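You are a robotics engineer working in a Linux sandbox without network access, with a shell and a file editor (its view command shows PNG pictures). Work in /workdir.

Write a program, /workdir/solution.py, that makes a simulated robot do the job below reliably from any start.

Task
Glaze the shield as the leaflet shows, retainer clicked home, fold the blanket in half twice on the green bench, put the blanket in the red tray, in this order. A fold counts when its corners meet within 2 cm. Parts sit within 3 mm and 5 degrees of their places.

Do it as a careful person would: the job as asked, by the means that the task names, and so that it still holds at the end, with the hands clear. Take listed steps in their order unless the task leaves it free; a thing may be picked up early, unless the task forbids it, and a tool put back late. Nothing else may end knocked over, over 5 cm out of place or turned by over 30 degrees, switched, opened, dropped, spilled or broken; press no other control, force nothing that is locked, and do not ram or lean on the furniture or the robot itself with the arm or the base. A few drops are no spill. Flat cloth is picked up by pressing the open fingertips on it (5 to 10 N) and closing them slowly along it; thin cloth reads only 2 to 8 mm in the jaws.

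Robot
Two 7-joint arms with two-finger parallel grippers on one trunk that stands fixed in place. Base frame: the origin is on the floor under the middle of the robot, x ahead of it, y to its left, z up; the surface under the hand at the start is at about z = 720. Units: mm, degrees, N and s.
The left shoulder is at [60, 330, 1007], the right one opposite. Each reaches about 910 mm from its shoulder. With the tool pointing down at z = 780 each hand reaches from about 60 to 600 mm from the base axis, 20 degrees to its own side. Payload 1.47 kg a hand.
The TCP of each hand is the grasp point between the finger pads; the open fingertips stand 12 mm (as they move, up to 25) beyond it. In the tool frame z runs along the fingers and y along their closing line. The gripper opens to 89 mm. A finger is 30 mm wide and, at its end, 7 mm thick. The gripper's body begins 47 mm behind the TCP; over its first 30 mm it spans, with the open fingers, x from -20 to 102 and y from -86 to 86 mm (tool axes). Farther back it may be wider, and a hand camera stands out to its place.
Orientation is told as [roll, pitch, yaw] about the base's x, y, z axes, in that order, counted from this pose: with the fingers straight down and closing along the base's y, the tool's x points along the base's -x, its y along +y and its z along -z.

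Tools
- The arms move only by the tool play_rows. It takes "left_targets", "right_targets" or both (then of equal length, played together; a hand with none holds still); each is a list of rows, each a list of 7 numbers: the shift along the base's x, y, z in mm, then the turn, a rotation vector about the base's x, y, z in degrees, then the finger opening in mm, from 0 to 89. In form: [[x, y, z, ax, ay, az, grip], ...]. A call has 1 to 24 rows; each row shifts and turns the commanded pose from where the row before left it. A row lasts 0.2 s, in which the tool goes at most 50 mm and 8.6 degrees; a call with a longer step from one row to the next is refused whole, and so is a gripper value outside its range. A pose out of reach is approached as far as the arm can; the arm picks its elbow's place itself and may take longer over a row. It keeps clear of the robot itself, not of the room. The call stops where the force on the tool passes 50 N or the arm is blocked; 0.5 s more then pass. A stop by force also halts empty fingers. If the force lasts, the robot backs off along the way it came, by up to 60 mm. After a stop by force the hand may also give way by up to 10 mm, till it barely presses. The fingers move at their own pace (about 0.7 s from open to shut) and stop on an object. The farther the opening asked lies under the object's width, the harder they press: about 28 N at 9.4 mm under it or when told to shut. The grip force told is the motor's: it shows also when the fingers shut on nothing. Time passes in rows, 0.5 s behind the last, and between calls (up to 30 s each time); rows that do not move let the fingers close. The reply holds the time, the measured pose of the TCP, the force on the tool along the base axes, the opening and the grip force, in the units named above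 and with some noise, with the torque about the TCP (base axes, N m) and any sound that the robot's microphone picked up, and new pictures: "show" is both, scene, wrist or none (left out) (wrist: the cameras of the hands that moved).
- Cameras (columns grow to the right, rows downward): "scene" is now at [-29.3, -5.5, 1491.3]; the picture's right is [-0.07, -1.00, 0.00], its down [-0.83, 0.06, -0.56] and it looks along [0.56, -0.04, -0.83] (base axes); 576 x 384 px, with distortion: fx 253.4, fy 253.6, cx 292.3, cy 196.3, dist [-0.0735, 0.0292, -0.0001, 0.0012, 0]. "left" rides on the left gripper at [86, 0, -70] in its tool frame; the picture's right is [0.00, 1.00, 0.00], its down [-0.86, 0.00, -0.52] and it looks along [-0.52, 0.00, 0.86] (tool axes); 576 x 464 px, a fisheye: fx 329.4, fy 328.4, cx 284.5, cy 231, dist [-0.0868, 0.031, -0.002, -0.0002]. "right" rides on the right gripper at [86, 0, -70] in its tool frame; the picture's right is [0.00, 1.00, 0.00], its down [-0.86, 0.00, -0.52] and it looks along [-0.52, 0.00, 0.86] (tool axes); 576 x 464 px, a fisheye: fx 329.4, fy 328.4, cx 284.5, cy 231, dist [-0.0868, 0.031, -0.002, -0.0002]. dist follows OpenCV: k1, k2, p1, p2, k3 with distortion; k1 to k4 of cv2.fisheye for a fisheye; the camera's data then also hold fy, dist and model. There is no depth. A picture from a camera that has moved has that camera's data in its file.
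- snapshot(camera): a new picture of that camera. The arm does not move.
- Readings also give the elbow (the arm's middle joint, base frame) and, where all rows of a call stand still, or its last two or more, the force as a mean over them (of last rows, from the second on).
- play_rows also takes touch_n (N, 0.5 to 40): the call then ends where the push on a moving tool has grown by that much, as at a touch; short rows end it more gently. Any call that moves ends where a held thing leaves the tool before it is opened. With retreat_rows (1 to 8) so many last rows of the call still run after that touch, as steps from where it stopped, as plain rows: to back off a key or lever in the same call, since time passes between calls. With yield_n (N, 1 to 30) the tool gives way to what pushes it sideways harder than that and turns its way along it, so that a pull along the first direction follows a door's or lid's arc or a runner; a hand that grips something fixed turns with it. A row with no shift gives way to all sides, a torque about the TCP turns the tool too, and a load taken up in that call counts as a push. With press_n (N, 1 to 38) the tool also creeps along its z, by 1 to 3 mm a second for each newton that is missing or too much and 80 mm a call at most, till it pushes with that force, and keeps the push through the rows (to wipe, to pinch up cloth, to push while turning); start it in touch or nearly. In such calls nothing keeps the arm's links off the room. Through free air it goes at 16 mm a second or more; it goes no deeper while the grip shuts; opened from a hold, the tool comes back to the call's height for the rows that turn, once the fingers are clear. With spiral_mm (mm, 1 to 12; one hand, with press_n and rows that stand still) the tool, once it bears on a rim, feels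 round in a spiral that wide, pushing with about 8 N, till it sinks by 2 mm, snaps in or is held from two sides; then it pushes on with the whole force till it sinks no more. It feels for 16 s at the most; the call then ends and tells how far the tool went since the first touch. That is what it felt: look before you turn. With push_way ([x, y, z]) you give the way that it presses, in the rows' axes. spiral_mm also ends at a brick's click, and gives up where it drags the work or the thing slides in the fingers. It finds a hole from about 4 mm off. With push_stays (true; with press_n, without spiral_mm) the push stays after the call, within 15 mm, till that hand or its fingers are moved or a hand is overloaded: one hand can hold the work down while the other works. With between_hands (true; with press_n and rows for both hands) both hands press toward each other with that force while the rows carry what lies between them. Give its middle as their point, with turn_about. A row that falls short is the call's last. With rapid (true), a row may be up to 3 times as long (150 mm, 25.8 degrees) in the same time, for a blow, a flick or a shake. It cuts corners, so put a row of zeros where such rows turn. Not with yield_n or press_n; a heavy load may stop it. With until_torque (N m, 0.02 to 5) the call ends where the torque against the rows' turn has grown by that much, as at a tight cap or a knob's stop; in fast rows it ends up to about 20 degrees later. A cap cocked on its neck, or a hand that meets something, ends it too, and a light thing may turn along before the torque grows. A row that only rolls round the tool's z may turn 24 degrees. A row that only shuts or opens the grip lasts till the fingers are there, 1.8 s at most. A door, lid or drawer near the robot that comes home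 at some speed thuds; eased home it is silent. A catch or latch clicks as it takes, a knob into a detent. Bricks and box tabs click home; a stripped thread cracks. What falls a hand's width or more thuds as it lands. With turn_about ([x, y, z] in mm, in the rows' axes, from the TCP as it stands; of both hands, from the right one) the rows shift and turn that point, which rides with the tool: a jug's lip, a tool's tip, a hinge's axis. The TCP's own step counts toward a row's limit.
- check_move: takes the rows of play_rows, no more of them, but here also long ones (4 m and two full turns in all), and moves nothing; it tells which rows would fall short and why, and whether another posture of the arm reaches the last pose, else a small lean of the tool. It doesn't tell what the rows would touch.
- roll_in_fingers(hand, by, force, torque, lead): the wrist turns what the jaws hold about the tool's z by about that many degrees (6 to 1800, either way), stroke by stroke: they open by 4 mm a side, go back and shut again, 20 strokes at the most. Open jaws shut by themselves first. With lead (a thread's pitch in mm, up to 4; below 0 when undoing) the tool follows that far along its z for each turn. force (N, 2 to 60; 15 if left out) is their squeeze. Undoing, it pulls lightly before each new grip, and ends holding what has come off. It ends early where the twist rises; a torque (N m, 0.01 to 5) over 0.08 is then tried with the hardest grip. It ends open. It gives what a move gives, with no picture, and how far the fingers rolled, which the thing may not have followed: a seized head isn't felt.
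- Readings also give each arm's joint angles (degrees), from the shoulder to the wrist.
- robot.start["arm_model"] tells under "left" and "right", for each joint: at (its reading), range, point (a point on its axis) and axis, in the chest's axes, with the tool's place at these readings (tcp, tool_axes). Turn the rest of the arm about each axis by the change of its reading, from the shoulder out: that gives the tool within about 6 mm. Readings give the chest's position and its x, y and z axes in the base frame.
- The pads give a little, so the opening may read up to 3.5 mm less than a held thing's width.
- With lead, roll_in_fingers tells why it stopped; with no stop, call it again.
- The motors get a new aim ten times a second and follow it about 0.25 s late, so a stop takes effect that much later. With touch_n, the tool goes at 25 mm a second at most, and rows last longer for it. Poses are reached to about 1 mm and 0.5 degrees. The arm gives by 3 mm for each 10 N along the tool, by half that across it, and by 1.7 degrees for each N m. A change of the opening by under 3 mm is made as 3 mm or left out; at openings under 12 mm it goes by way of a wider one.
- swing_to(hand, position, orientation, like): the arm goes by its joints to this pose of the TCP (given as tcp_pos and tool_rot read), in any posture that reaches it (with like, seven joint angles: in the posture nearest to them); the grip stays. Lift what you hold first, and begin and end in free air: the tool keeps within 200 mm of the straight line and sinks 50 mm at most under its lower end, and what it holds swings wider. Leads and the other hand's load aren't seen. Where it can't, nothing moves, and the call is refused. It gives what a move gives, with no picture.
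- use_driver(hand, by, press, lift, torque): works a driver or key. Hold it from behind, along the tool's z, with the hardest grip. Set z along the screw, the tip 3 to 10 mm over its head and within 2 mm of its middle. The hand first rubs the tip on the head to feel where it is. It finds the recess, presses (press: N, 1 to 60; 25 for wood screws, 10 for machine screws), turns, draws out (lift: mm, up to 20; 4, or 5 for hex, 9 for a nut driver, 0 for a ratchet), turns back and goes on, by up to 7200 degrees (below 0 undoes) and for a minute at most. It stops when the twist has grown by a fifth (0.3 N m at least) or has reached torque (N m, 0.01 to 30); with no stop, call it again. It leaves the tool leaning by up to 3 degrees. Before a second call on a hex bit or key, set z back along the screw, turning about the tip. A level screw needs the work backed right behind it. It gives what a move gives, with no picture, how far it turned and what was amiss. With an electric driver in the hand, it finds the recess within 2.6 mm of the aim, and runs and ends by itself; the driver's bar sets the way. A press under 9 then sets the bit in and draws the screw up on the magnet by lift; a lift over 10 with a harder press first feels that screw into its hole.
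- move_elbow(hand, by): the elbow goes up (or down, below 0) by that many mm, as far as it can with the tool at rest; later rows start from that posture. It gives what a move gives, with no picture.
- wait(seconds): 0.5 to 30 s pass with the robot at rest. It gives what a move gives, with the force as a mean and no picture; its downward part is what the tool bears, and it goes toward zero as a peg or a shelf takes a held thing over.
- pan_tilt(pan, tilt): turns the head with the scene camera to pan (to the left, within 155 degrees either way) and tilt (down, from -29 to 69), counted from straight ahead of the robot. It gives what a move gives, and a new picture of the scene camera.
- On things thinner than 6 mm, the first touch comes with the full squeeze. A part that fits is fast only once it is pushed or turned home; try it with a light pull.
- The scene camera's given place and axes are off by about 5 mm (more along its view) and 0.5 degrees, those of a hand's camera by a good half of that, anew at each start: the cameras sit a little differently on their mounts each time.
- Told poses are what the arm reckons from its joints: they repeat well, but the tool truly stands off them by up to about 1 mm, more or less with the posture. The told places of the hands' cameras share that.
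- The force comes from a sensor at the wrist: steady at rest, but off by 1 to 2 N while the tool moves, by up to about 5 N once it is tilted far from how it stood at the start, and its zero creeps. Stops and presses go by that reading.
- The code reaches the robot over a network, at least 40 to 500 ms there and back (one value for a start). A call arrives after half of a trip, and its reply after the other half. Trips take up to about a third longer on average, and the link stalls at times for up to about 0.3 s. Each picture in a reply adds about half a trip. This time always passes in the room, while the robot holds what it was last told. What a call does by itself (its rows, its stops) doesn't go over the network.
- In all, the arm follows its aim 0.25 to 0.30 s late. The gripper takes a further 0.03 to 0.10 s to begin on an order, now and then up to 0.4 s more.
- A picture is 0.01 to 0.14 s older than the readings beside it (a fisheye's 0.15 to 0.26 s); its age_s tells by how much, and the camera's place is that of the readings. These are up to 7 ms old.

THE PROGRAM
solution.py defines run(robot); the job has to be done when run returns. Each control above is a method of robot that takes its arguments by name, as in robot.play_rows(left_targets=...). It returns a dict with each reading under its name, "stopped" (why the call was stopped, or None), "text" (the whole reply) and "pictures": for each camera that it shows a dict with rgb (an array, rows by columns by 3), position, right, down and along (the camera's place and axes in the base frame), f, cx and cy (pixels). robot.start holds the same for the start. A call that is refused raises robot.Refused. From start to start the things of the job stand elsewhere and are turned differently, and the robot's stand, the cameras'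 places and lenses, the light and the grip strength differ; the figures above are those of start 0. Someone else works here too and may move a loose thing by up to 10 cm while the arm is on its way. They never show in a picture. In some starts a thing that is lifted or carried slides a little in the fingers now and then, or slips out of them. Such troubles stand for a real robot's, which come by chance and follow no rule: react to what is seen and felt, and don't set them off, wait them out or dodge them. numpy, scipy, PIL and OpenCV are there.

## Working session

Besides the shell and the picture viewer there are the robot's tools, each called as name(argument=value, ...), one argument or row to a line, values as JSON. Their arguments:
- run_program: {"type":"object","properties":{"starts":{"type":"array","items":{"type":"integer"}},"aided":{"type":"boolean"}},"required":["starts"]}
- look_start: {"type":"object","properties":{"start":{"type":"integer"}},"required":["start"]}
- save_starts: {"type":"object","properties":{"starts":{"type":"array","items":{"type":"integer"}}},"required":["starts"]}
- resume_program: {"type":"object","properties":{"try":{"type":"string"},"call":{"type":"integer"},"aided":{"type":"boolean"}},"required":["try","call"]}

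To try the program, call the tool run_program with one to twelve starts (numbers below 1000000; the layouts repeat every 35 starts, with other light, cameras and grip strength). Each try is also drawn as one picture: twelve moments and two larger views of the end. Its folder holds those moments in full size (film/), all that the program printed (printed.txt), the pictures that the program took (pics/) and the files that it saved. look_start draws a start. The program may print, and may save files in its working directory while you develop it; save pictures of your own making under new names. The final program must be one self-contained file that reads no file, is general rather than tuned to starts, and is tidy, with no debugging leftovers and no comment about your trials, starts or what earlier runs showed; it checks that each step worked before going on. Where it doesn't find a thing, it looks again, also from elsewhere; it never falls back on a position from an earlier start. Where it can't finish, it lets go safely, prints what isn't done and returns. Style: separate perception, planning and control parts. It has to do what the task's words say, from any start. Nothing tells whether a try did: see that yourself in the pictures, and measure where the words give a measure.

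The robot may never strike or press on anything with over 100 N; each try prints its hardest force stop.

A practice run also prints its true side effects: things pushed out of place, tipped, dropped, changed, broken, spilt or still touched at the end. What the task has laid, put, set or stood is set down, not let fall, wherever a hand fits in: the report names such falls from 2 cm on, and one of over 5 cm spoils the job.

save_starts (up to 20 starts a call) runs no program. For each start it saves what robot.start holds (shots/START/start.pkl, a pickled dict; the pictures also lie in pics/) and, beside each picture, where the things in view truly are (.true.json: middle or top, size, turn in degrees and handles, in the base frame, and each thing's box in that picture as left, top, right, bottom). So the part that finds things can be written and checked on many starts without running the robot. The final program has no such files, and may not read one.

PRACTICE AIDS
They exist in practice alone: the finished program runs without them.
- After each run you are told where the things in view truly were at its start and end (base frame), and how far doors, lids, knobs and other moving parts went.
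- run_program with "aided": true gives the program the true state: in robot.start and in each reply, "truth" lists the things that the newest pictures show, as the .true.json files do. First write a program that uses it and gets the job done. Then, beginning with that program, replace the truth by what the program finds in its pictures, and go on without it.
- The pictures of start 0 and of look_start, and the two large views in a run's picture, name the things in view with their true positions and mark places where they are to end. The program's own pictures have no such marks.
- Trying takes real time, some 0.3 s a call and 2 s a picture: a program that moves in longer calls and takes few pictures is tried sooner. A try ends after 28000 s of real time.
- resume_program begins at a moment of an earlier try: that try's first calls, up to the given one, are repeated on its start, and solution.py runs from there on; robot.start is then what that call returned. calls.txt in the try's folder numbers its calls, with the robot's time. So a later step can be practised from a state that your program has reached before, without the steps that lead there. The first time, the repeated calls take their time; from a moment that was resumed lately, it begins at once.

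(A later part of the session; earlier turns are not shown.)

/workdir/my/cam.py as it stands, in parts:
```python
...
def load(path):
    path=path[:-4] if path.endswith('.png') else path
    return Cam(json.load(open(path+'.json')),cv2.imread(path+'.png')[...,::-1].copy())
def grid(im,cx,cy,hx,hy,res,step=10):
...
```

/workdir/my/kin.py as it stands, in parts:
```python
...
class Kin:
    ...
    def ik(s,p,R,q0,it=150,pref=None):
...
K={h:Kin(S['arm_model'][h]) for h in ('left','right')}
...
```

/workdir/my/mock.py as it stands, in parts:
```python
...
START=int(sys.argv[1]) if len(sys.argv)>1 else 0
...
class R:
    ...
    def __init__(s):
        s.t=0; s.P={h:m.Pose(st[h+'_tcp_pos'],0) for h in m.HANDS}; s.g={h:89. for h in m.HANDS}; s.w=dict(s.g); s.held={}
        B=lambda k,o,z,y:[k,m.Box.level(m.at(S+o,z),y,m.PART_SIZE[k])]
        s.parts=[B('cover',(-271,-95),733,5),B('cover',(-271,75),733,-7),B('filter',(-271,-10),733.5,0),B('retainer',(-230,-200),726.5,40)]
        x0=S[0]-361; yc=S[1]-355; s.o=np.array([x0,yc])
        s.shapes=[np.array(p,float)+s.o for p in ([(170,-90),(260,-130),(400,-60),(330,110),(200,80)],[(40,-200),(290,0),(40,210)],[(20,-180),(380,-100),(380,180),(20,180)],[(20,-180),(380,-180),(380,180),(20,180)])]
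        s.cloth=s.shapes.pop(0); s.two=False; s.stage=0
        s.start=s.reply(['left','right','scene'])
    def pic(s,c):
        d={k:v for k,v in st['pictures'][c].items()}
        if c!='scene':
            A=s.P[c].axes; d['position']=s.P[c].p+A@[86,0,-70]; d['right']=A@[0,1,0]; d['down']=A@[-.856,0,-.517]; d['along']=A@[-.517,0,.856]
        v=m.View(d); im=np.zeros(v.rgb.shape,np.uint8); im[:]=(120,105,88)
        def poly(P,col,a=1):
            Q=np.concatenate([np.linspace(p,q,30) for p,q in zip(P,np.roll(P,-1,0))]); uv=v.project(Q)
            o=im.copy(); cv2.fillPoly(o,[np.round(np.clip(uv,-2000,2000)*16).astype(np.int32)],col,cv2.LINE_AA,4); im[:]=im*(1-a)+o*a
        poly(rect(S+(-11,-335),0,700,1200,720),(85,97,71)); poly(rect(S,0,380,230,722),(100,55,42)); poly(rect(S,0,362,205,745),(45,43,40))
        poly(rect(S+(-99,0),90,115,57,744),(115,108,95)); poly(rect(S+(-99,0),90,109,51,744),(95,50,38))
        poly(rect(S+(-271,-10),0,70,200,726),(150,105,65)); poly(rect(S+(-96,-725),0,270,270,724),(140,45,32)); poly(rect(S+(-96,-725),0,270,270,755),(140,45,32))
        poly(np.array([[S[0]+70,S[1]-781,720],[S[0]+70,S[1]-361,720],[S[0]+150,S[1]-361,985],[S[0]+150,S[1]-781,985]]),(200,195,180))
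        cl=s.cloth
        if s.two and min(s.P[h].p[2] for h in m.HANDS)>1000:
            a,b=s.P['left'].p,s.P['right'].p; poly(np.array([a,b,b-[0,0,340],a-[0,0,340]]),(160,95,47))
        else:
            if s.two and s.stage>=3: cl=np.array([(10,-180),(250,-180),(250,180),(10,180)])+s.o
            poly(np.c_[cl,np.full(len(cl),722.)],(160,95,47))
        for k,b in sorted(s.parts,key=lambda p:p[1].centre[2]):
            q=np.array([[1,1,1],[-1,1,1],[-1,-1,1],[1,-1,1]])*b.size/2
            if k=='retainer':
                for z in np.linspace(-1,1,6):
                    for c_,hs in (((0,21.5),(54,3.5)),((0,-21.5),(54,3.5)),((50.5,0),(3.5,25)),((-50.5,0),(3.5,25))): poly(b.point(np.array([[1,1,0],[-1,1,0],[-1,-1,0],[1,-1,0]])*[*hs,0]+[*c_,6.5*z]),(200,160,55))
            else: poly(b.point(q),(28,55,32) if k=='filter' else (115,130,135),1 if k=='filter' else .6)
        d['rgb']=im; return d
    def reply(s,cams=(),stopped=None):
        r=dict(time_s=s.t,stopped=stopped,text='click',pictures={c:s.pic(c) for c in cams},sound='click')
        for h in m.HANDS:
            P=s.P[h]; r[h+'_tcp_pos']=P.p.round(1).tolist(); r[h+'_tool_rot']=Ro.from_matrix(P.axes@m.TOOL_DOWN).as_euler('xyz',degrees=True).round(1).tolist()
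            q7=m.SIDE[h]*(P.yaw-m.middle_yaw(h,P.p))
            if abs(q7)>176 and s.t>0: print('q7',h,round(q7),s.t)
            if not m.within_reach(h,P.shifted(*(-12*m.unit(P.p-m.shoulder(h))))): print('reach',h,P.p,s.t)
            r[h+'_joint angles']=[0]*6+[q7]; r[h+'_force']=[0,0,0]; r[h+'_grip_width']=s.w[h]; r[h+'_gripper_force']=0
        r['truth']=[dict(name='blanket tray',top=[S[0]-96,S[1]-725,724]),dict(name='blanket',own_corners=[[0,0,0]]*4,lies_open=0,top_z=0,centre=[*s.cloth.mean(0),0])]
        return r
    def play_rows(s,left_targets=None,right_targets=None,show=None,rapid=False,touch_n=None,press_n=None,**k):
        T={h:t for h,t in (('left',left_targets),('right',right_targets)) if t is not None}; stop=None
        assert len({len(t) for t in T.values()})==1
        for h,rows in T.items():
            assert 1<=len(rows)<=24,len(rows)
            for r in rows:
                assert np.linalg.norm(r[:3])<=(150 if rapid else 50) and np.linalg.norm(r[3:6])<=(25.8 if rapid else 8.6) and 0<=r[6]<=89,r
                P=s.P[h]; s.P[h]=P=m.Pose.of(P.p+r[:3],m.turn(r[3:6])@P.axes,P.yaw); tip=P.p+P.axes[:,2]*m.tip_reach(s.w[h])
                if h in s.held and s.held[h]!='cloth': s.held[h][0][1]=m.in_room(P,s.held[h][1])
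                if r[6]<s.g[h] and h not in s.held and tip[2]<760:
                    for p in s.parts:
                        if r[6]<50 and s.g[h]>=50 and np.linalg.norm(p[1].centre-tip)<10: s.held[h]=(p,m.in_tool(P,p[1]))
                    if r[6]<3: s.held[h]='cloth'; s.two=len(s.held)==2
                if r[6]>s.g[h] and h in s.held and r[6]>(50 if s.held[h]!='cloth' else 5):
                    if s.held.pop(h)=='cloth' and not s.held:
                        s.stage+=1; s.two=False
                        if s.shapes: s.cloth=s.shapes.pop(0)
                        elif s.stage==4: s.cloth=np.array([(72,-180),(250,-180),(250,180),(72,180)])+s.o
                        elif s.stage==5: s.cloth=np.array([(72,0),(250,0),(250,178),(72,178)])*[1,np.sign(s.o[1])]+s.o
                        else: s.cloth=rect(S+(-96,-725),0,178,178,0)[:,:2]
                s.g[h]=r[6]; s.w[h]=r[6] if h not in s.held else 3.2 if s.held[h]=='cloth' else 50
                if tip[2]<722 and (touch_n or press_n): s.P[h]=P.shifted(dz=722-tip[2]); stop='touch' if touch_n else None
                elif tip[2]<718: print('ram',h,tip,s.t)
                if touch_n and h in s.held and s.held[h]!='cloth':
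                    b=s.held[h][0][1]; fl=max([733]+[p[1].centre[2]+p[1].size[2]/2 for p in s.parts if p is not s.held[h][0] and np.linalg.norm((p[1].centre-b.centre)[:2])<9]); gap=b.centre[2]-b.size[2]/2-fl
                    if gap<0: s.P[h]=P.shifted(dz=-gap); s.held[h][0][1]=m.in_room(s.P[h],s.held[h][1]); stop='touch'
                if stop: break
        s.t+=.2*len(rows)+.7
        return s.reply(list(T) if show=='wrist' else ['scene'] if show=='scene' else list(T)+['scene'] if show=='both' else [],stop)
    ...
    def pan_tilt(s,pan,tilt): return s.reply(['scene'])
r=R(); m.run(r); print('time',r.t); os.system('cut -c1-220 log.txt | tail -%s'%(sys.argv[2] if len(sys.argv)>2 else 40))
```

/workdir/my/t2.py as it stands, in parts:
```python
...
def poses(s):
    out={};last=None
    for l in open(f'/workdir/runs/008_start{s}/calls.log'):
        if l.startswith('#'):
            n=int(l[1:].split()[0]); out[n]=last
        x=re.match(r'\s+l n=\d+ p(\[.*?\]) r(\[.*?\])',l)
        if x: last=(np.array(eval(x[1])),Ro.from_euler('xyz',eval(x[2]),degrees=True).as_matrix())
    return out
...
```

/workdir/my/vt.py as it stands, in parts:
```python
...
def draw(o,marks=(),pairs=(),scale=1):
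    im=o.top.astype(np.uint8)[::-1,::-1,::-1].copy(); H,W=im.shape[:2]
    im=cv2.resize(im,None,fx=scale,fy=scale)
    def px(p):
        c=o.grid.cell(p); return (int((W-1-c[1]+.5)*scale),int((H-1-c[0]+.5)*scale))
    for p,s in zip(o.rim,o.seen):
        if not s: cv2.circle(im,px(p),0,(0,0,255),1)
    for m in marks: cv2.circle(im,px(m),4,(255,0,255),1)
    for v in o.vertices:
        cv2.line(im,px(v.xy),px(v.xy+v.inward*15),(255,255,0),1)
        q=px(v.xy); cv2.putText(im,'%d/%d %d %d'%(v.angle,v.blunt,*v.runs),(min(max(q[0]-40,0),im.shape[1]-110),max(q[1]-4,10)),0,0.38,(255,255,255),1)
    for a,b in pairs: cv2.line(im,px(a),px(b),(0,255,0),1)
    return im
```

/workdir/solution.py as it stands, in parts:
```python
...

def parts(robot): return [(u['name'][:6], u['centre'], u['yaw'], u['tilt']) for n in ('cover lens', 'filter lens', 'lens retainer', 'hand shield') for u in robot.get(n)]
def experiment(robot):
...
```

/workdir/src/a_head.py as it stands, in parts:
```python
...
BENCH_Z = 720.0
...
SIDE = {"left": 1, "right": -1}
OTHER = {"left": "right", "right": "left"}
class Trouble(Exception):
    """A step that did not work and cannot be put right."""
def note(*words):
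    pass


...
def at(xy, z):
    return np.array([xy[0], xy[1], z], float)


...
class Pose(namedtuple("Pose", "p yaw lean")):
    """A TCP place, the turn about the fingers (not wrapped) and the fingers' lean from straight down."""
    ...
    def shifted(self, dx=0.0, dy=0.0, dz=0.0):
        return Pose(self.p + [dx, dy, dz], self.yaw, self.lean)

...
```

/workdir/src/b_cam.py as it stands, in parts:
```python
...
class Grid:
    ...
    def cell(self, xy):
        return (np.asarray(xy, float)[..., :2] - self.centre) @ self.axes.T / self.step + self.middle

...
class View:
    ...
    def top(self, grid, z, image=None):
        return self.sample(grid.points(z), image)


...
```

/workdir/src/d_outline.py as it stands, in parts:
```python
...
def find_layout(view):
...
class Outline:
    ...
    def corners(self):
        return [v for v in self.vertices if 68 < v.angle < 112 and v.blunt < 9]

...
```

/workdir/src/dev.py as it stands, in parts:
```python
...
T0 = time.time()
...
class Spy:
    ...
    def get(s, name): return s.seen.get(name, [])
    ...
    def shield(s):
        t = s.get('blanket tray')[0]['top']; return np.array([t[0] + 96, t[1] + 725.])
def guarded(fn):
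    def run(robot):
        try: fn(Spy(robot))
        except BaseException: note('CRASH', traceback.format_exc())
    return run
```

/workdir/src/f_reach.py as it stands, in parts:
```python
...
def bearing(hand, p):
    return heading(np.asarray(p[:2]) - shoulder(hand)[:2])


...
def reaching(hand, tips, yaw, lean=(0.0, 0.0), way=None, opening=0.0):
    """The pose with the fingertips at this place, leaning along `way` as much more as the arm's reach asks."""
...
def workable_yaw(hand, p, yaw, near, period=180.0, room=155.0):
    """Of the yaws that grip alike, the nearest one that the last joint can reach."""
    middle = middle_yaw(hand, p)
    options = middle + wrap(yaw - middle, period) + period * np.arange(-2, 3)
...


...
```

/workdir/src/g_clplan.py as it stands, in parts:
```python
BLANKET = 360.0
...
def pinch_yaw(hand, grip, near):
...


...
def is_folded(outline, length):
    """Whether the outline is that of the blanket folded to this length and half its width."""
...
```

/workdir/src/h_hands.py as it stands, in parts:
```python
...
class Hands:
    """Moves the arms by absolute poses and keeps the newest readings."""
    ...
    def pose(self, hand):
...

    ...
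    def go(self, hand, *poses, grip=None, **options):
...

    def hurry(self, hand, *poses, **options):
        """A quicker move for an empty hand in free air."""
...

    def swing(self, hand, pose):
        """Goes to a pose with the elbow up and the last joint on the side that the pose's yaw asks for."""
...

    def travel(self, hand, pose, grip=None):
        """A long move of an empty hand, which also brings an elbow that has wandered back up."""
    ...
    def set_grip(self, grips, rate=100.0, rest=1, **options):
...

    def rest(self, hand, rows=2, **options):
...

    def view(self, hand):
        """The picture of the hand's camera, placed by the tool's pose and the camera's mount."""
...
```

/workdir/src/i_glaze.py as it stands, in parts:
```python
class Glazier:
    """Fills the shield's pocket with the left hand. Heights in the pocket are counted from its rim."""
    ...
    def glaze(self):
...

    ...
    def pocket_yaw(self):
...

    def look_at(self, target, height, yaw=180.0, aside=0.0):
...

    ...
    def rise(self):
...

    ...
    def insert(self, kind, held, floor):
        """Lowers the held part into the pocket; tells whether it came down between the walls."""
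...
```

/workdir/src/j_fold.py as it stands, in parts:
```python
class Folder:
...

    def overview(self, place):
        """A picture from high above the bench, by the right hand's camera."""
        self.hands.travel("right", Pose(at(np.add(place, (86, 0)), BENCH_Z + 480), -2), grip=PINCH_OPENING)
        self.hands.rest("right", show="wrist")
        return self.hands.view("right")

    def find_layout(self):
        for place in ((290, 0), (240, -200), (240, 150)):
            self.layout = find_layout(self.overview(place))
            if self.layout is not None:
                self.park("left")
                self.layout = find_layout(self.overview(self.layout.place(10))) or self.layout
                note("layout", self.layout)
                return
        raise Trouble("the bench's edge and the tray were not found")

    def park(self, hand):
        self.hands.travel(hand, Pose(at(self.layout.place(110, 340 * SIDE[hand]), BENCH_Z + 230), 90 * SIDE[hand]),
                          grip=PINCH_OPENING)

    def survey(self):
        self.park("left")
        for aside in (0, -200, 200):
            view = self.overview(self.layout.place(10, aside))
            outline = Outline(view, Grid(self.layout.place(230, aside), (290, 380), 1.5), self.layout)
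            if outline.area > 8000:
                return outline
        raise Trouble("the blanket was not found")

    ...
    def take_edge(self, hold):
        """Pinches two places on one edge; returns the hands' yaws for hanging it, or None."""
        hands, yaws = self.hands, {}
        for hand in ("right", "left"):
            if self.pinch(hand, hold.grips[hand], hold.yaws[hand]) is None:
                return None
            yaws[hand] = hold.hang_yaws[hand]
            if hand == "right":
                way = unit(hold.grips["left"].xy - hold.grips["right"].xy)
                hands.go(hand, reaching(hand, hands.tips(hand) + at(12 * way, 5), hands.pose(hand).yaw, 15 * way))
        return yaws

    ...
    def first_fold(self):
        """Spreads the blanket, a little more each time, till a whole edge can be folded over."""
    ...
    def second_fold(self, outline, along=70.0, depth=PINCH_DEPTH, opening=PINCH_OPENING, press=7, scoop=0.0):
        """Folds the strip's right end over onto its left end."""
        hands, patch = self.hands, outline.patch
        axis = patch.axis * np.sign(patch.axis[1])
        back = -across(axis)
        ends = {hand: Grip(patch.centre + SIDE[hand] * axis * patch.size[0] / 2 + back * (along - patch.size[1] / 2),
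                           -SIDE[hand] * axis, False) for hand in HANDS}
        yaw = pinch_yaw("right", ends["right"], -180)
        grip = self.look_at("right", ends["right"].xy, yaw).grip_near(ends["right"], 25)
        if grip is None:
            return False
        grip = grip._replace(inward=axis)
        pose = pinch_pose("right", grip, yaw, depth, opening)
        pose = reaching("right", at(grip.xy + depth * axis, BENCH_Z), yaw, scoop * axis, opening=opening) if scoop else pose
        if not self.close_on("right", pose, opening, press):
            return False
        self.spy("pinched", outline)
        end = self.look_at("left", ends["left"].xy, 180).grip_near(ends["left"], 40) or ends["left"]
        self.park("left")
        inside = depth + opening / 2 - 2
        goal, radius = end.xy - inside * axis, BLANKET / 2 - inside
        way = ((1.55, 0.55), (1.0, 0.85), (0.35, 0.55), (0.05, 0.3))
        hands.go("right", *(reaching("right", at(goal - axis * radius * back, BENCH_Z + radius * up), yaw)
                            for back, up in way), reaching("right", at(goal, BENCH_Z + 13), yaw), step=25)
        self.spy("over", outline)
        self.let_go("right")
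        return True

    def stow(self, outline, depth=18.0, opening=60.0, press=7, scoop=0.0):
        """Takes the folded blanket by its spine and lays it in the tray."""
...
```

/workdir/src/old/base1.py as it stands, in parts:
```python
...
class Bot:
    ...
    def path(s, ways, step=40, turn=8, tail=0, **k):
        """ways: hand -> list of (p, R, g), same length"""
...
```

View /workdir/start0/pics/000_scene.png

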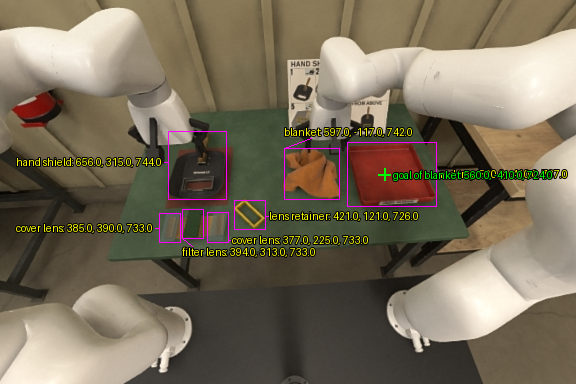

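```bash
cd /workdir; cat > src/x_a.py <<'EOF'

def parts(robot): return [(u['name'][:6], u['centre'], u['yaw'], u['tilt']) for n in ('cover lens', 'filter lens', 'lens retainer', 'hand shield') for u in robot.get(n)]
def draw(o, marks=(), truth=()):
    im = o.top.astype(np.uint8)[::-1, ::-1, ::-1].copy(); H, W = im.shape[:2]
    def px(p): c = o.grid.cell(p); return (int(W - 1 - c[1] + .5), int(H - 1 - c[0] + .5))
    for p, s in zip(o.rim, o.seen):
        if not s: cv2.circle(im, px(p), 0, (0, 0, 255), 1)
    for m in marks: cv2.circle(im, px(m), 6, (255, 0, 255), 2)
    for k, m in enumerate(truth): cv2.putText(im, str(k), (px(m)[0] - 4, px(m)[1] + 4), 0, 0.45, (0, 255, 255), 1)
    for v in o.vertices:
        cv2.line(im, px(v.xy), px(v.xy + v.inward * 15), (255, 255, 0), 1)
        q = px(v.xy); cv2.putText(im, '%d/%d %d %d' % (v.angle, v.blunt, *v.runs), (min(max(q[0] - 40, 0), im.shape[1] - 110), max(q[1] - 8, 10)), 0, 0.38, (255, 255, 255), 1)
    return im
def gaps(c):
    c = np.array(c)[:, :2]; return [int(np.linalg.norm(c[a] - c[b])) for a, b in ((0, 1), (1, 2), (2, 3), (3, 0), (0, 2), (1, 3))]
class DevFolder(Folder):
    LIMIT = 1e9
    def spy(s, what, o, hold=None):
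        r = s.hands.robot
        try: c = r.corners()
        except Exception: c = np.zeros((0, 3))
        note('##', what, 'call', r.n, 't', s.hands.reply['time_s'], 'w', int(time.time() - T0), c.astype(int).tolist(), gaps(c) if len(c) else '', hold and (hold.whole_edge, hold.yaws, hold.hang_yaws))
        if what in ('survey', 'hold', 'end'):
            os.makedirs('o', exist_ok=True)
            if what != 'hold': s.no = r.n
            cv2.imwrite('o/%03d.png' % s.no, draw(o, [g.xy for g in hold.grips.values()] if hold else [], c))
        if what == 'hold' and time.time() - T0 > s.LIMIT: raise Trouble('time')
def begin(robot):
    H = Hands(robot); note('S', robot.shield())
    H.swing('right', Pose([380, -400, 1100], -90)); H.swing('left', Pose([480, 330, 1100], 180))
    return H
def glazing(robot, H, G=None):
    G = G or Glazier(H)
    try: G.glaze()
    finally:
        G.look_at(G.pocket.centre, 100, 90); note('END', parts(robot), H.reply['time_s'])
EOF
cat > src/x_10.py <<'EOF'

class Dropper(Glazier):
    plan = {}
    def deliver(s, kind, held, floor, stand):
        if kind in s.plan:
            off, dz, yaw = s.plan.pop(kind); H = s.hands; y = s.pocket_yaw()
            H.go('left', Pose(at(s.pocket.centre[:2] + off, s.CARRY_Z), y + yaw), Pose(at(s.pocket.centre[:2] + off, 720 + dz + 22), y + yaw), step=35)
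            H.set_grip({'left': 62}); s.rise(); note('FORCED', kind)
            return H.pose('left').p
        return Glazier.deliver(s, kind, held, floor, stand)
def experiment(robot):
    H = begin(robot); v = START % 100
    if START >= 100:
        G = Dropper(H)
        G.plan = {3: {'cover': ((-120, -170), 20, 20)}, 4: {'filter': ((-10, 15), 40, 25)}, 5: {'cover': ((-30, 0), 45, 8)}}.get(v, {})
        return glazing(robot, H, G)
    F = DevFolder(H); F.LIMIT = 1000; F.find_layout()
    o = F.first_fold()
    F.second_fold(o)
    o = F.survey(); F.spy('end', o)
    if is_folded(o, BLANKET / 2):
        F.stow(o); o = F.survey(); F.spy('end', o)
run = guarded(experiment)
EOF
cat > mk.sh <<'EOF'
#!/bin/bash
# mk.sh experiment : builds a development solution
cd /workdir/src; cat a_head.py b_cam.py e_parts.py d_outline.py f_reach.py g_glplan.py g_clplan.py h_hands.py i_glaze.py j_fold.py dev.py x_a.py $1.py > ../solution.py
cd ..; python3 -c "import ast;ast.parse(open('solution.py').read())"
EOF
python3 - <<'EOF'
import re
s=open('/workdir/my/mock.py').read()
s=s.replace("text='click',pictures","text='',heard='snap' if s.t>60 else None,pictures")
s=s.replace("[(170,-90),(260,-130),(400,-60),(330,110),(200,80)],[(40,-200),(290,0),(40,210)],[(20,-180),(380,-100),(380,180),(20,180)],[(20,-180),(380,-180),(380,180),(20,180)]","[(170,-90),(260,-130),(400,-60),(330,110),(200,80)],[(380,-200),(130,0),(380,210)],[(25,-180),(385,-100),(385,180),(25,180)],[(25,-180),(385,-180),(385,180),(25,180)]")
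s=s.replace("cl=np.array([(10,-180),(250,-180),(250,180),(10,180)])+s.o","cl=np.array([(35,-180),(250,-180),(250,180),(35,180)])+s.o")
s=s.replace("elif s.stage==4: s.cloth=np.array([(72,-180),(250,-180),(250,180),(72,180)])+s.o","elif s.stage==4: s.cloth=np.array([(35,-180),(213,-180),(213,180),(35,180)])+s.o")
s=s.replace("elif s.stage==5: s.cloth=np.array([(72,0),(250,0),(250,178),(72,178)])*[1,np.sign(s.o[1])]+s.o","elif s.stage==5: s.cloth=np.array([(35,0),(213,0),(213,178),(35,178)])+s.o")
s=s.replace("""                if stop: break
""","""                if touch_n and h not in s.held and np.linalg.norm(tip[:2]-S-(-99,0))<9:
                    fl=max([733]+[p[1].centre[2]+p[1].size[2]/2 for p in s.parts if np.linalg.norm((p[1].centre-tip)[:2])<9])
                    if tip[2]<fl and s.w[h]<45: s.P[h]=P.shifted(dz=fl-tip[2]); stop='touch'
                if stop: break
            s.log.append((s.t,h,s.P[h]))
""")
s=s.replace("s.t=0; s.P=","s.log=[]; s.t=0; s.P=")
s=s.replace("r=R(); m.run(r);","r=R(); m.run(r); pickle.dump([(t,h,p.p,p.axes,p.yaw) for t,h,p in r.log],open('poses.pkl','wb'));")
s=s.replace("r['truth']=[dict(","r['truth']=[dict(")
open('/workdir/my/mock.py','w').write(s)
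EOF
./mk.sh x_10; python3 my/mock.py 0 60
```

```text
S [656. 315.]
layout Layout(front=np.float64(294.15238887635775), left=np.float64(201.001356716415), right=np.float64(-278.998643283585), tray=array([ 573.2, -429. ]))
## survey call 10 t 15.60 w 0 [[0, 0, 0], [0, 0, 0], [0, 0, 0], [0, 0, 0]] [0, 0, 0, 0, 0, 0] None
## hold call 10 t 15.60 w 0 [[0, 0, 0], [0, 0, 0], [0, 0, 0], [0, 0, 0]] [0, 0, 0, 0, 0, 0] None
pinch left [610.4  41.7 743.1] [0. 0.] 3.20
pinch right [ 554.2 -138.2  743.1] [0. 0.] 3.20
together None [3.2, 3.2]
together None [3.2, 3.2]
stretched 419.39 [0. 0. 0.] [0. 0. 0.]
together None [3.2, 3.2]
together None [3.2, 3.2]
## survey call 32 t 63.20 w 1 [[0, 0, 0], [0, 0, 0], [0, 0, 0], [0, 0, 0]] [0, 0, 0, 0, 0, 0] None
## hold call 32 t 63.20 w 1 [[0, 0, 0], [0, 0, 0], [0, 0, 0], [0, 0, 0]] [0, 0, 0, 0, 0, 0] (False, {'left': 89.9164991292407, 'right': -38.16898218780358}, {'left': 89.99999999999999, 'right': -90.0})
pinch right [ 647.1 -176.7  743.1] [0. 0.] 3.20
pinch left [456.5 -39.6 743.1] [0. 0.] 3.20
together None [3.2, 3.2]
together None [3.2, 3.2]
stretched 274.59 [0. 0. 0.] [0. 0. 0.]
together None [3.2, 3.2]
together None [3.2, 3.2]
## survey call 52 t 101.00 w 1 [[0, 0, 0], [0, 0, 0], [0, 0, 0], [0, 0, 0]] [0, 0, 0, 0, 0, 0] None
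## hold call 52 t 101.00 w 1 [[0, 0, 0], [0, 0, 0], [0, 0, 0], [0, 0, 0]] [0, 0, 0, 0, 0, 0] (np.True_, {'left': 46.25068470937521, 'right': -39.22322921914582}, {'left': 90.0, 'right': -89.99999999999997})
pinch right [ 340.1 -195.   743.1] [0. 0.] 3.20
pinch left [343.1 117.1 743.1] [0. 0.] 3.20
together None [3.2, 3.2]
together None [3.2, 3.2]
stretched 351.99 [0. 0. 0.] [0. 0. 0.]
together None [3.2, 3.2]
together None [3.2, 3.2]
target left [334.2 141. ] [(array([320.2, 140. ]), 90, 1)]
target right [ 334.2 -219. ] [(array([ 320.2, -220. ]), 77, 2)]
together None [3.2, 3.2]
## survey call 73 t 141.30 w 2 [[0, 0, 0], [0, 0, 0], [0, 0, 0], [0, 0, 0]] [0, 0, 0, 0, 0, 0] None
## hold call 73 t 141.30 w 2 [[0, 0, 0], [0, 0, 0], [0, 0, 0], [0, 0, 0]] [0, 0, 0, 0, 0, 0] (np.True_, {'left': 45.26536749098037, 'right': -45.40376403793627}, {'left': 90.0, 'right': -90.00000000000003})
pinch right [ 343.1 -197.   743.1] [0. 0.] 3.20
pinch left [342.4 117.7 743.1] [0. 0.] 3.20
together None [3.2, 3.2]
together None [3.2, 3.2]
stretched 354.59 [0. 0. 0.] [0. 0. 0.]
together None [3.2, 3.2]
together None [3.2, 3.2]
target left [334.2 141. ] [(array([330.2, 140. ]), 90, 2)]
target right [ 334.2 -219. ] [(array([ 330.2, -220. ]), 90, 1)]
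together None [3.2, 3.2]
## survey call 94 t 181.20 w 2 [[0, 0, 0], [0, 0, 0], [0, 0, 0], [0, 0, 0]] [0, 0, 0, 0, 0, 0] None
pinch right [ 397.2 -188.2  743.1] [0. 0.] 3.20
## pinched call 99 t 191.30 w 2 [[0, 0, 0], [0, 0, 0], [0, 0, 0], [0, 0, 0]] [0, 0, 0, 0, 0, 0] None
## over call 102 t 199.20 w 2 [[0, 0, 0], [0, 0, 0], [0, 0, 0], [0, 0, 0]] [0, 0, 0, 0, 0, 0] None
## end call 107 t 206.50 w 3 [[0, 0, 0], [0, 0, 0], [0, 0, 0], [0, 0, 0]] [0, 0, 0, 0, 0, 0] None
time 206.49999999999994
```

```bash
cd /workdir; sed -i 's/s.stage==4: s.cloth/s.stage in (4,): s.cloth/; s/elif s.stage==5: s.cloth=np.array/elif s.stage==5: s.cloth=np.array/' my/mock.py; python3 my/mock.py 1 22; python3 my/mock.py 104 50; cat > my/ikchk.py <<'EOF'
import sys,pickle,numpy as np; sys.path.insert(0,'/workdir/my')
from kin import *
np.set_printoptions(precision=0,suppress=True,linewidth=200)
L=pickle.load(open('/tmp/mock_start%s/poses.pkl'%sys.argv[1],'rb'))
print(K['left'].lim.T)
for t,h,p,A,yaw in L:
    sd=1 if h=='left' else -1; b=np.degrees(np.arctan2(p[1]-330*sd,p[0]-60))
    q0=[-sd*b,10,0,110,0,60,sd*(yaw-b-180*sd)]
    q,e,a=K[h].ik(p,A,q0,it=60)
    mg=np.minimum(q-K[h].lim[:,0],K[h].lim[:,1]-q)
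    if e>2 or a>1 or mg.min()<10: print(round(t),h,p,A[:,2]*100,round(yaw),q,round(e),round(a))
EOF
python3 my/ikchk.py 0
```

```text
together None [3.2, 3.2]
together None [3.2, 3.2]
target left [436.2 291. ] [(array([420.2, 290. ]), 90, 1)]
target right [436.2 -69. ] [(array([420.2, -69.7]), 78, 2)]
together None [3.2, 3.2]
## survey call 73 t 141.10 w 2 [[0, 0, 0], [0, 0, 0], [0, 0, 0], [0, 0, 0]] [0, 0, 0, 0, 0, 0] None
## hold call 73 t 141.10 w 2 [[0, 0, 0], [0, 0, 0], [0, 0, 0], [0, 0, 0]] [0, 0, 0, 0, 0, 0] (np.True_, {'left': 44.95857563846718, 'right': -45.00000000000003}, {'left': 90.00000000000003, 'right': -90.00000000000003})
pinch right [442.4 -47.2 743.1] [0. 0.] 3.20
pinch left [442.7 267.7 743.1] [0. 0.] 3.20
together None [3.2, 3.2]
together None [3.2, 3.2]
stretched 354.79 [0. 0. 0.] [0. 0. 0.]
together None [3.2, 3.2]
together None [3.2, 3.2]
target left [436.2 291. ] [(array([430.2, 290. ]), 90, 1)]
target right [436.2 -69. ] [(array([430.2, -70. ]), 90, 1)]
together None [3.2, 3.2]
## survey call 94 t 181.20 w 2 [[0, 0, 0], [0, 0, 0], [0, 0, 0], [0, 0, 0]] [0, 0, 0, 0, 0, 0] None
pinch right [496.7 -38.2 743.1] [0. 0.] 3.20
## pinched call 99 t 191.30 w 2 [[0, 0, 0], [0, 0, 0], [0, 0, 0], [0, 0, 0]] [0, 0, 0, 0, 0, 0] None
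## over call 102 t 199.20 w 2 [[0, 0, 0], [0, 0, 0], [0, 0, 0], [0, 0, 0]] [0, 0, 0, 0, 0, 0] None
## end call 107 t 206.50 w 3 [[0, 0, 0], [0, 0, 0], [0, 0, 0], [0, 0, 0]] [0, 0, 0, 0, 0, 0] None
reach right [ 491.1  111.  1200. ] 12.0
reach right [ 491.1  111.  1200. ] 13.1
reach right [ 491.1  111.  1200. ] 14.0
reach right [ 492.1  111.  1200. ] 14.9
reach right [ 492.1  111.  1200. ] 16.0
reach right [ 492.2  111.  1200. ] 62.29999999999999
reach right [ 492.2  111.  1200. ] 63.39999999999999
reach right [ 492.1  111.  1200. ] 99.69999999999999
reach right [ 492.1  111.  1200. ] 100.79999999999998
reach right [ 492.1  111.  1200. ] 139.99999999999997
reach right [ 492.1  111.  1200. ] 141.09999999999997
reach right [ 492.1  111.  1200. ] 180.09999999999994
reach right [ 492.1  111.  1200. ] 181.19999999999993
reach right [ 492.1  111.  1200. ] 205.39999999999992
reach right [ 492.1  111.  1200. ] 206.49999999999991
time 206.49999999999991
measured filter (array([646. , 278.9, 763.1]), 114.9, 0.6) 1.00
grip 0 False 0.03 38.00 [0. 0. 0.] [-0.  0.  0.]
ATTEMPT filter 7 False [646.  278.9 763.1]
pocket [657.  265.1 744. ] 89.83 0.73
felt [ 0. -0. -9.] 40.00 [0. 0. 0.]
RISE filter 0.00
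candidates filter [(0.82, [636.0, 279.0, 746.0])]
measured filter (array([646. , 278.9, 763.2]), 114.9, 0.8) 1.00
grip 0 False -0.04 38.00 [0. 0. 0.] [-0. -0. -0.]
ATTEMPT filter 8 False [646.  278.9 763.2]
pocket [657.1 265.1 744. ] 89.87 0.73
felt [ 0. -0. -9.] 40.00 [0. 0. 0.]
RISE filter 0.00
candidates filter [(0.82, [636.0, 279.0, 746.0])]
measured filter (array([646. , 278.9, 763.1]), 114.9, 0.7) 1.00
grip -22 False 0.02 38.00 [0. 0. 0.] [-0.  0.  0.]
ATTEMPT filter 9 False [646.  278.9 763.1]
pocket [657.  265.2 744. ] 89.80 0.73
felt [-0. -0. -9.] 40.00 [0. 0. 0.]
RISE filter 0.00
candidates filter [(0.82, [636.0, 279.0, 746.0])]
measured filter (array([646. , 278.9, 763.1]), 114.8, 0.8) 1.00
grip 0 False 0.04 38.00 [0. 0. 0.] [-0.  0.  0.]
ATTEMPT filter 10 False [646.  278.9 763.1]
pocket [657.  265.1 744. ] 89.84 0.73
felt [ 0.1  0.1 -9. ] 40.00 [0. 0. 0.]
RISE filter 0.00
candidates filter [(0.82, [636.0, 279.0, 746.0])]
measured filter (array([646. , 278.9, 763.1]), 114.9, 0.9) 1.00
grip 22 False 0.04 38.00 [0. 0. 0.] [-0.1  0.   0. ]
ATTEMPT filter 11 False [646.  278.9 763.1]
pocket [657.  265.2 744. ] 89.82 0.73
felt [ 0.1 -0.  -9. ] 40.00 [0. 0. 0.]
RISE filter 0.00
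END [] 329.30
CRASH Traceback (most recent call last):
  File "/workdir/solution.py", line 1479, in run
    try: fn(Spy(robot))
         ~~^^^^^^^^^^^^
  File "/workdir/solution.py", line 1533, in experiment
    return glazing(robot, H, G)
  File "/workdir/solution.py", line 1515, in glazing
    try: G.glaze()
         ~~~~~~~^^
  File "/workdir/solution.py", line 911, in glaze
    floor = self.fit_part(kind, floor)
  File "/workdir/solution.py", line 936, in fit_part
    raise Trouble(f"the {kind} would not go into the shield")
s.Trouble: the filter would not go into the shield

time 329.29999999999995
[[-175. -116. -175.   -3. -175.  -95. -175.]
 [ 175.  118.  175.  181.  175.  178.  175.]]
```

```bash
cd /workdir; python3 - <<'EOF'
s=open('src/j_fold.py').read()
old=s[s.index('    def overview(self, place):'):s.index('    def find_layout(self):')]
new='''    def overview(self, place):
        """A picture from high above the bench, by the camera of the nearer hand."""
        hand = "left" if place[1] > 0 else "right"
        if self.layout is not None:
            self.park(OTHER[hand])
        place = at(np.add(place, (86, 0)), BENCH_Z + 455)
        yaw = SIDE[hand] * max(0, SIDE[hand] * bearing(hand, place) + 20)
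        self.hands.travel(hand, reaching(hand, place, yaw), grip=PINCH_OPENING)
        self.hands.rest(hand, show="wrist")
        return self.hands.view(hand)

'''
s=s.replace(old,new)
s=s.replace('''                self.park("left")
                self.layout = find_layout(''','''                self.layout = find_layout(''')
s=s.replace('''    def survey(self):
        self.park("left")
''','''    def survey(self):
''')
s=s.replace('''        hands, yaws = self.hands, {}
        for hand in ("right", "left"):''','''        hands, yaws = self.hands, {}
        self.park("left")
        for hand in ("right", "left"):''')
s=s.replace('''        yaw = pinch_yaw("right", ends["right"], -180)
''','''        yaw = pinch_yaw("right", ends["right"], -180)
        self.park("left")
''')
s=s.replace('''        hands, patch = self.hands, outline.patch
        grid, red''','''        hands, patch = self.hands, outline.patch
        self.park("left")
        grid, red''')
s=s.replace('''        self.hands.travel(hand, Pose(at(self.layout.place(110, 340 * SIDE[hand]), BENCH_Z + 230), 90 * SIDE[hand]),
                          grip=PINCH_OPENING)''','''        pose = Pose(at(self.layout.place(110, 340 * SIDE[hand]), BENCH_Z + 230), 90 * SIDE[hand])
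        if np.linalg.norm(self.hands.pose(hand).p - pose.p) > 10:
            self.hands.travel(hand, pose, grip=PINCH_OPENING)''')
open('src/j_fold.py','w').write(s)
EOF
./mk.sh x_10; python3 my/mock.py 1 3;  python3 my/ikchk.py 1; python3 my/mock.py 2 3;  python3 my/ikchk.py 2; python3 -c "
import pickle;print(len(pickle.load(open('/tmp/mock_start2/poses.pkl','rb'))))"; head -40 my/starts.txt
```

```text
## pinched call 101 t 195.70 w 2 [[0, 0, 0], [0, 0, 0], [0, 0, 0], [0, 0, 0]] [0, 0, 0, 0, 0, 0] None
## over call 104 t 203.60 w 2 [[0, 0, 0], [0, 0, 0], [0, 0, 0], [0, 0, 0]] [0, 0, 0, 0, 0, 0] None
## end call 109 t 211.50 w 2 [[0, 0, 0], [0, 0, 0], [0, 0, 0], [0, 0, 0]] [0, 0, 0, 0, 0, 0] None
time 211.49999999999997
[[-175. -116. -175.   -3. -175.  -95. -175.]
 [ 175.  118.  175.  181.  175.  178.  175.]]
## pinched call 97 t 187.70 w 2 [[0, 0, 0], [0, 0, 0], [0, 0, 0], [0, 0, 0]] [0, 0, 0, 0, 0, 0] None
## over call 100 t 195.60 w 2 [[0, 0, 0], [0, 0, 0], [0, 0, 0], [0, 0, 0]] [0, 0, 0, 0, 0, 0] None
## end call 104 t 202.00 w 2 [[0, 0, 0], [0, 0, 0], [0, 0, 0], [0, 0, 0]] [0, 0, 0, 0, 0, 0] None
time 201.99999999999994
[[-175. -116. -175.   -3. -175.  -95. -175.]
 [ 175.  118.  175.  181.  175.  178.  175.]]
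128
0 [399.9, 233.5, 1069.7] [481.7, -128.8, 978.3] [-4.3, 56.1] [0.0, 0.0, 0.1] [0.0, -0.1, 0.0]
     cover lens [377.0, 225.0, 733.0] [108.0, 50.0, 2.0] -5.0  
     cover lens [385.0, 390.0, 733.0] [108.0, 50.0, 2.0] 0.0  
     filter lens [394.0, 313.0, 733.0] [108.0, 50.0, 3.0] -3.0  
     lens retainer [421.0, 121.0, 726.0] [108.0, 50.0, 13.0] 42.0  
     blanket [597.0, -117.0, 742.0] None None 0.23 803.0
     green bench [645.0, -20.0, 720.0] [1200.0, 700.0] -90.0  
     blanket tray [560.0, -410.0, 724.0] [264.0, 264.0] -90.0  
     red tray [560.0, -410.0, 737.0] [270.0, 270.0, 35.0] -90.0  
     hand shield [656.0, 315.0, 744.0] [205.0, 362.0, 42.0] -90.0  
1 [410.0, 214.8, 1020.9] [451.9, -99.1, 1046.1] [-1.2, 52.3] [0.0, -0.1, 0.0] [0.0, 0.0, 0.0]
     cover lens [433.0, 214.0, 733.0] [108.0, 50.0, 2.0] 7.0  
     cover lens [437.0, 389.0, 733.0] [108.0, 50.0, 2.0] -3.0  
     filter lens [435.0, 305.0, 733.0] [108.0, 50.0, 3.0] 0.0  
     lens retainer [488.0, 111.0, 726.0] [108.0, 50.0, 13.0] -4.0  
     blanket [554.0, -92.0, 741.0] None None 0.27 807.0
     green bench [695.0, -20.0, 720.0] [1200.0, 700.0] -90.0  
     blanket tray [610.0, -410.0, 724.0] [264.0, 264.0] -90.0  
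     hand shield [706.0, 315.0, 744.0] [205.0, 362.0, 42.0] -90.0  
2 [470.2, 414.9, 1045.3] [390.4, -25.5, 1057.9] [5.3, 53.0] [0.0, -0.1, 0.0] [-0.1, 0.1, 0.0]
     cover lens [441.0, 328.0, 733.0] [108.0, 50.0, 2.0] 0.0  
     cover lens [437.0, 484.0, 733.0] [108.0, 50.0, 2.0] -4.0  
     filter lens [443.0, 403.0, 733.0] [108.0, 50.0, 3.0] 4.0  
     lens retainer [491.0, 211.0, 726.0] [108.0, 50.0, 13.0] 3.0  
     blanket [612.0, -17.0, 739.0] None None 0.33 790.0
     green bench [695.0, 80.0, 720.0] [1200.0, 700.0] -90.0  
     blanket tray [610.0, -310.0, 724.0] [264.0, 264.0] -90.0  
     hand shield [706.0, 415.0, 744.0] [205.0, 362.0, 42.0] -90.0  
3 [436.4, 432.2, 1048.9] [462.7, -8.5, 1024.7] [6.4, 55.8] [0.0, -0.1, -0.1] [0.0, 0.0, 0.0]
     cover lens [397.0, 322.0, 733.0] [108.0, 50.0, 2.0] 0.0  
     cover lens [378.0, 491.0, 733.0] [108.0, 50.0, 2.0] -3.0  
     filter lens [385.0, 405.0, 733.0] [108.0, 50.0, 3.0] 0.0  
     lens retainer [469.0, 208.0, 726.0] [108.0, 50.0, 13.0] -16.0  
     blanket [582.0, -11.0, 739.0] None None 0.32 799.0
     green bench [645.0, 80.0, 720.0] [1200.0, 700.0] -90.0  
     blanket tray [560.0, -310.0, 724.0] [264.0, 264.0] -90.0  
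     hand shield [656.0, 415.0, 744.0] [205.0, 362.0, 42.0] -90.0  
     red tray [560.0, -310.0, 737.0] [270.0, 270.0, 35.0] -90.0  
4 [390.0, 428.8, 1076.9] [523.8, -11.1, 1026.3] [6.0, 55.5] [-0.1, 0.0, 0.0] [0.0, 0.0, 0.0]
     cover lens [387.0, 315.0, 733.0] [108.0, 50.0, 2.0] 0.0  
```

```bash
cd /workdir; cat >> src/x_a.py <<'EOF'
def clear_retainer(robot, H):
    t = robot.get('lens retainer')[0]; c = np.array(t['centre']); y = workable_yaw('left', c, t['yaw'], 180); S = robot.shield()
    H.hurry('left', Pose(at(c, 830), y), grip=75); H.go('left', Pose(at(c, 748), y)); H.set_grip({'left': 38})
    g = S + (-280, 190); H.go('left', Pose(at(c, 830), y), Pose(at(g, 830), 180), Pose(at(g, 750), 180)); H.set_grip({'left': 65}); H.hurry('left', Pose(at(g, 950), 180))
EOF
sed -i 's/    F = DevFolder(H); F.LIMIT = 1000/    clear_retainer(robot, H); F = DevFolder(H); F.LIMIT = 1000/' src/x_10.py; ./mk.sh x_10; sed -i "s/r\['truth'\]=\[dict(/r['truth']=[dict(name='lens retainer',centre=s.parts[3][1].centre.tolist(),yaw=40,tilt=0),dict(/" my/mock.py; python3 my/mock.py 0 2; grep -o '"name": "lens retainer"[^}]*' shots/0/pics/*scene.true.json | head -2
```

```text
## lifted call 118 t 228.80 w 3 [[0, 0, 0], [0, 0, 0], [0, 0, 0], [0, 0, 0]] [0, 0, 0, 0, 0, 0] None
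## end call 123 t 240.50 w 3 [[0, 0, 0], [0, 0, 0], [0, 0, 0], [0, 0, 0]] [0, 0, 0, 0, 0, 0] None
time 240.49999999999991
"name": "lens retainer", "centre": [421.0, 121.0, 726.0], "size": [108.0, 50.0, 13.0], "yaw": 42.0, "tilt": 0, "foot_top_z": [720.0, 733.0], "box": [234, 200, 265, 229]
```

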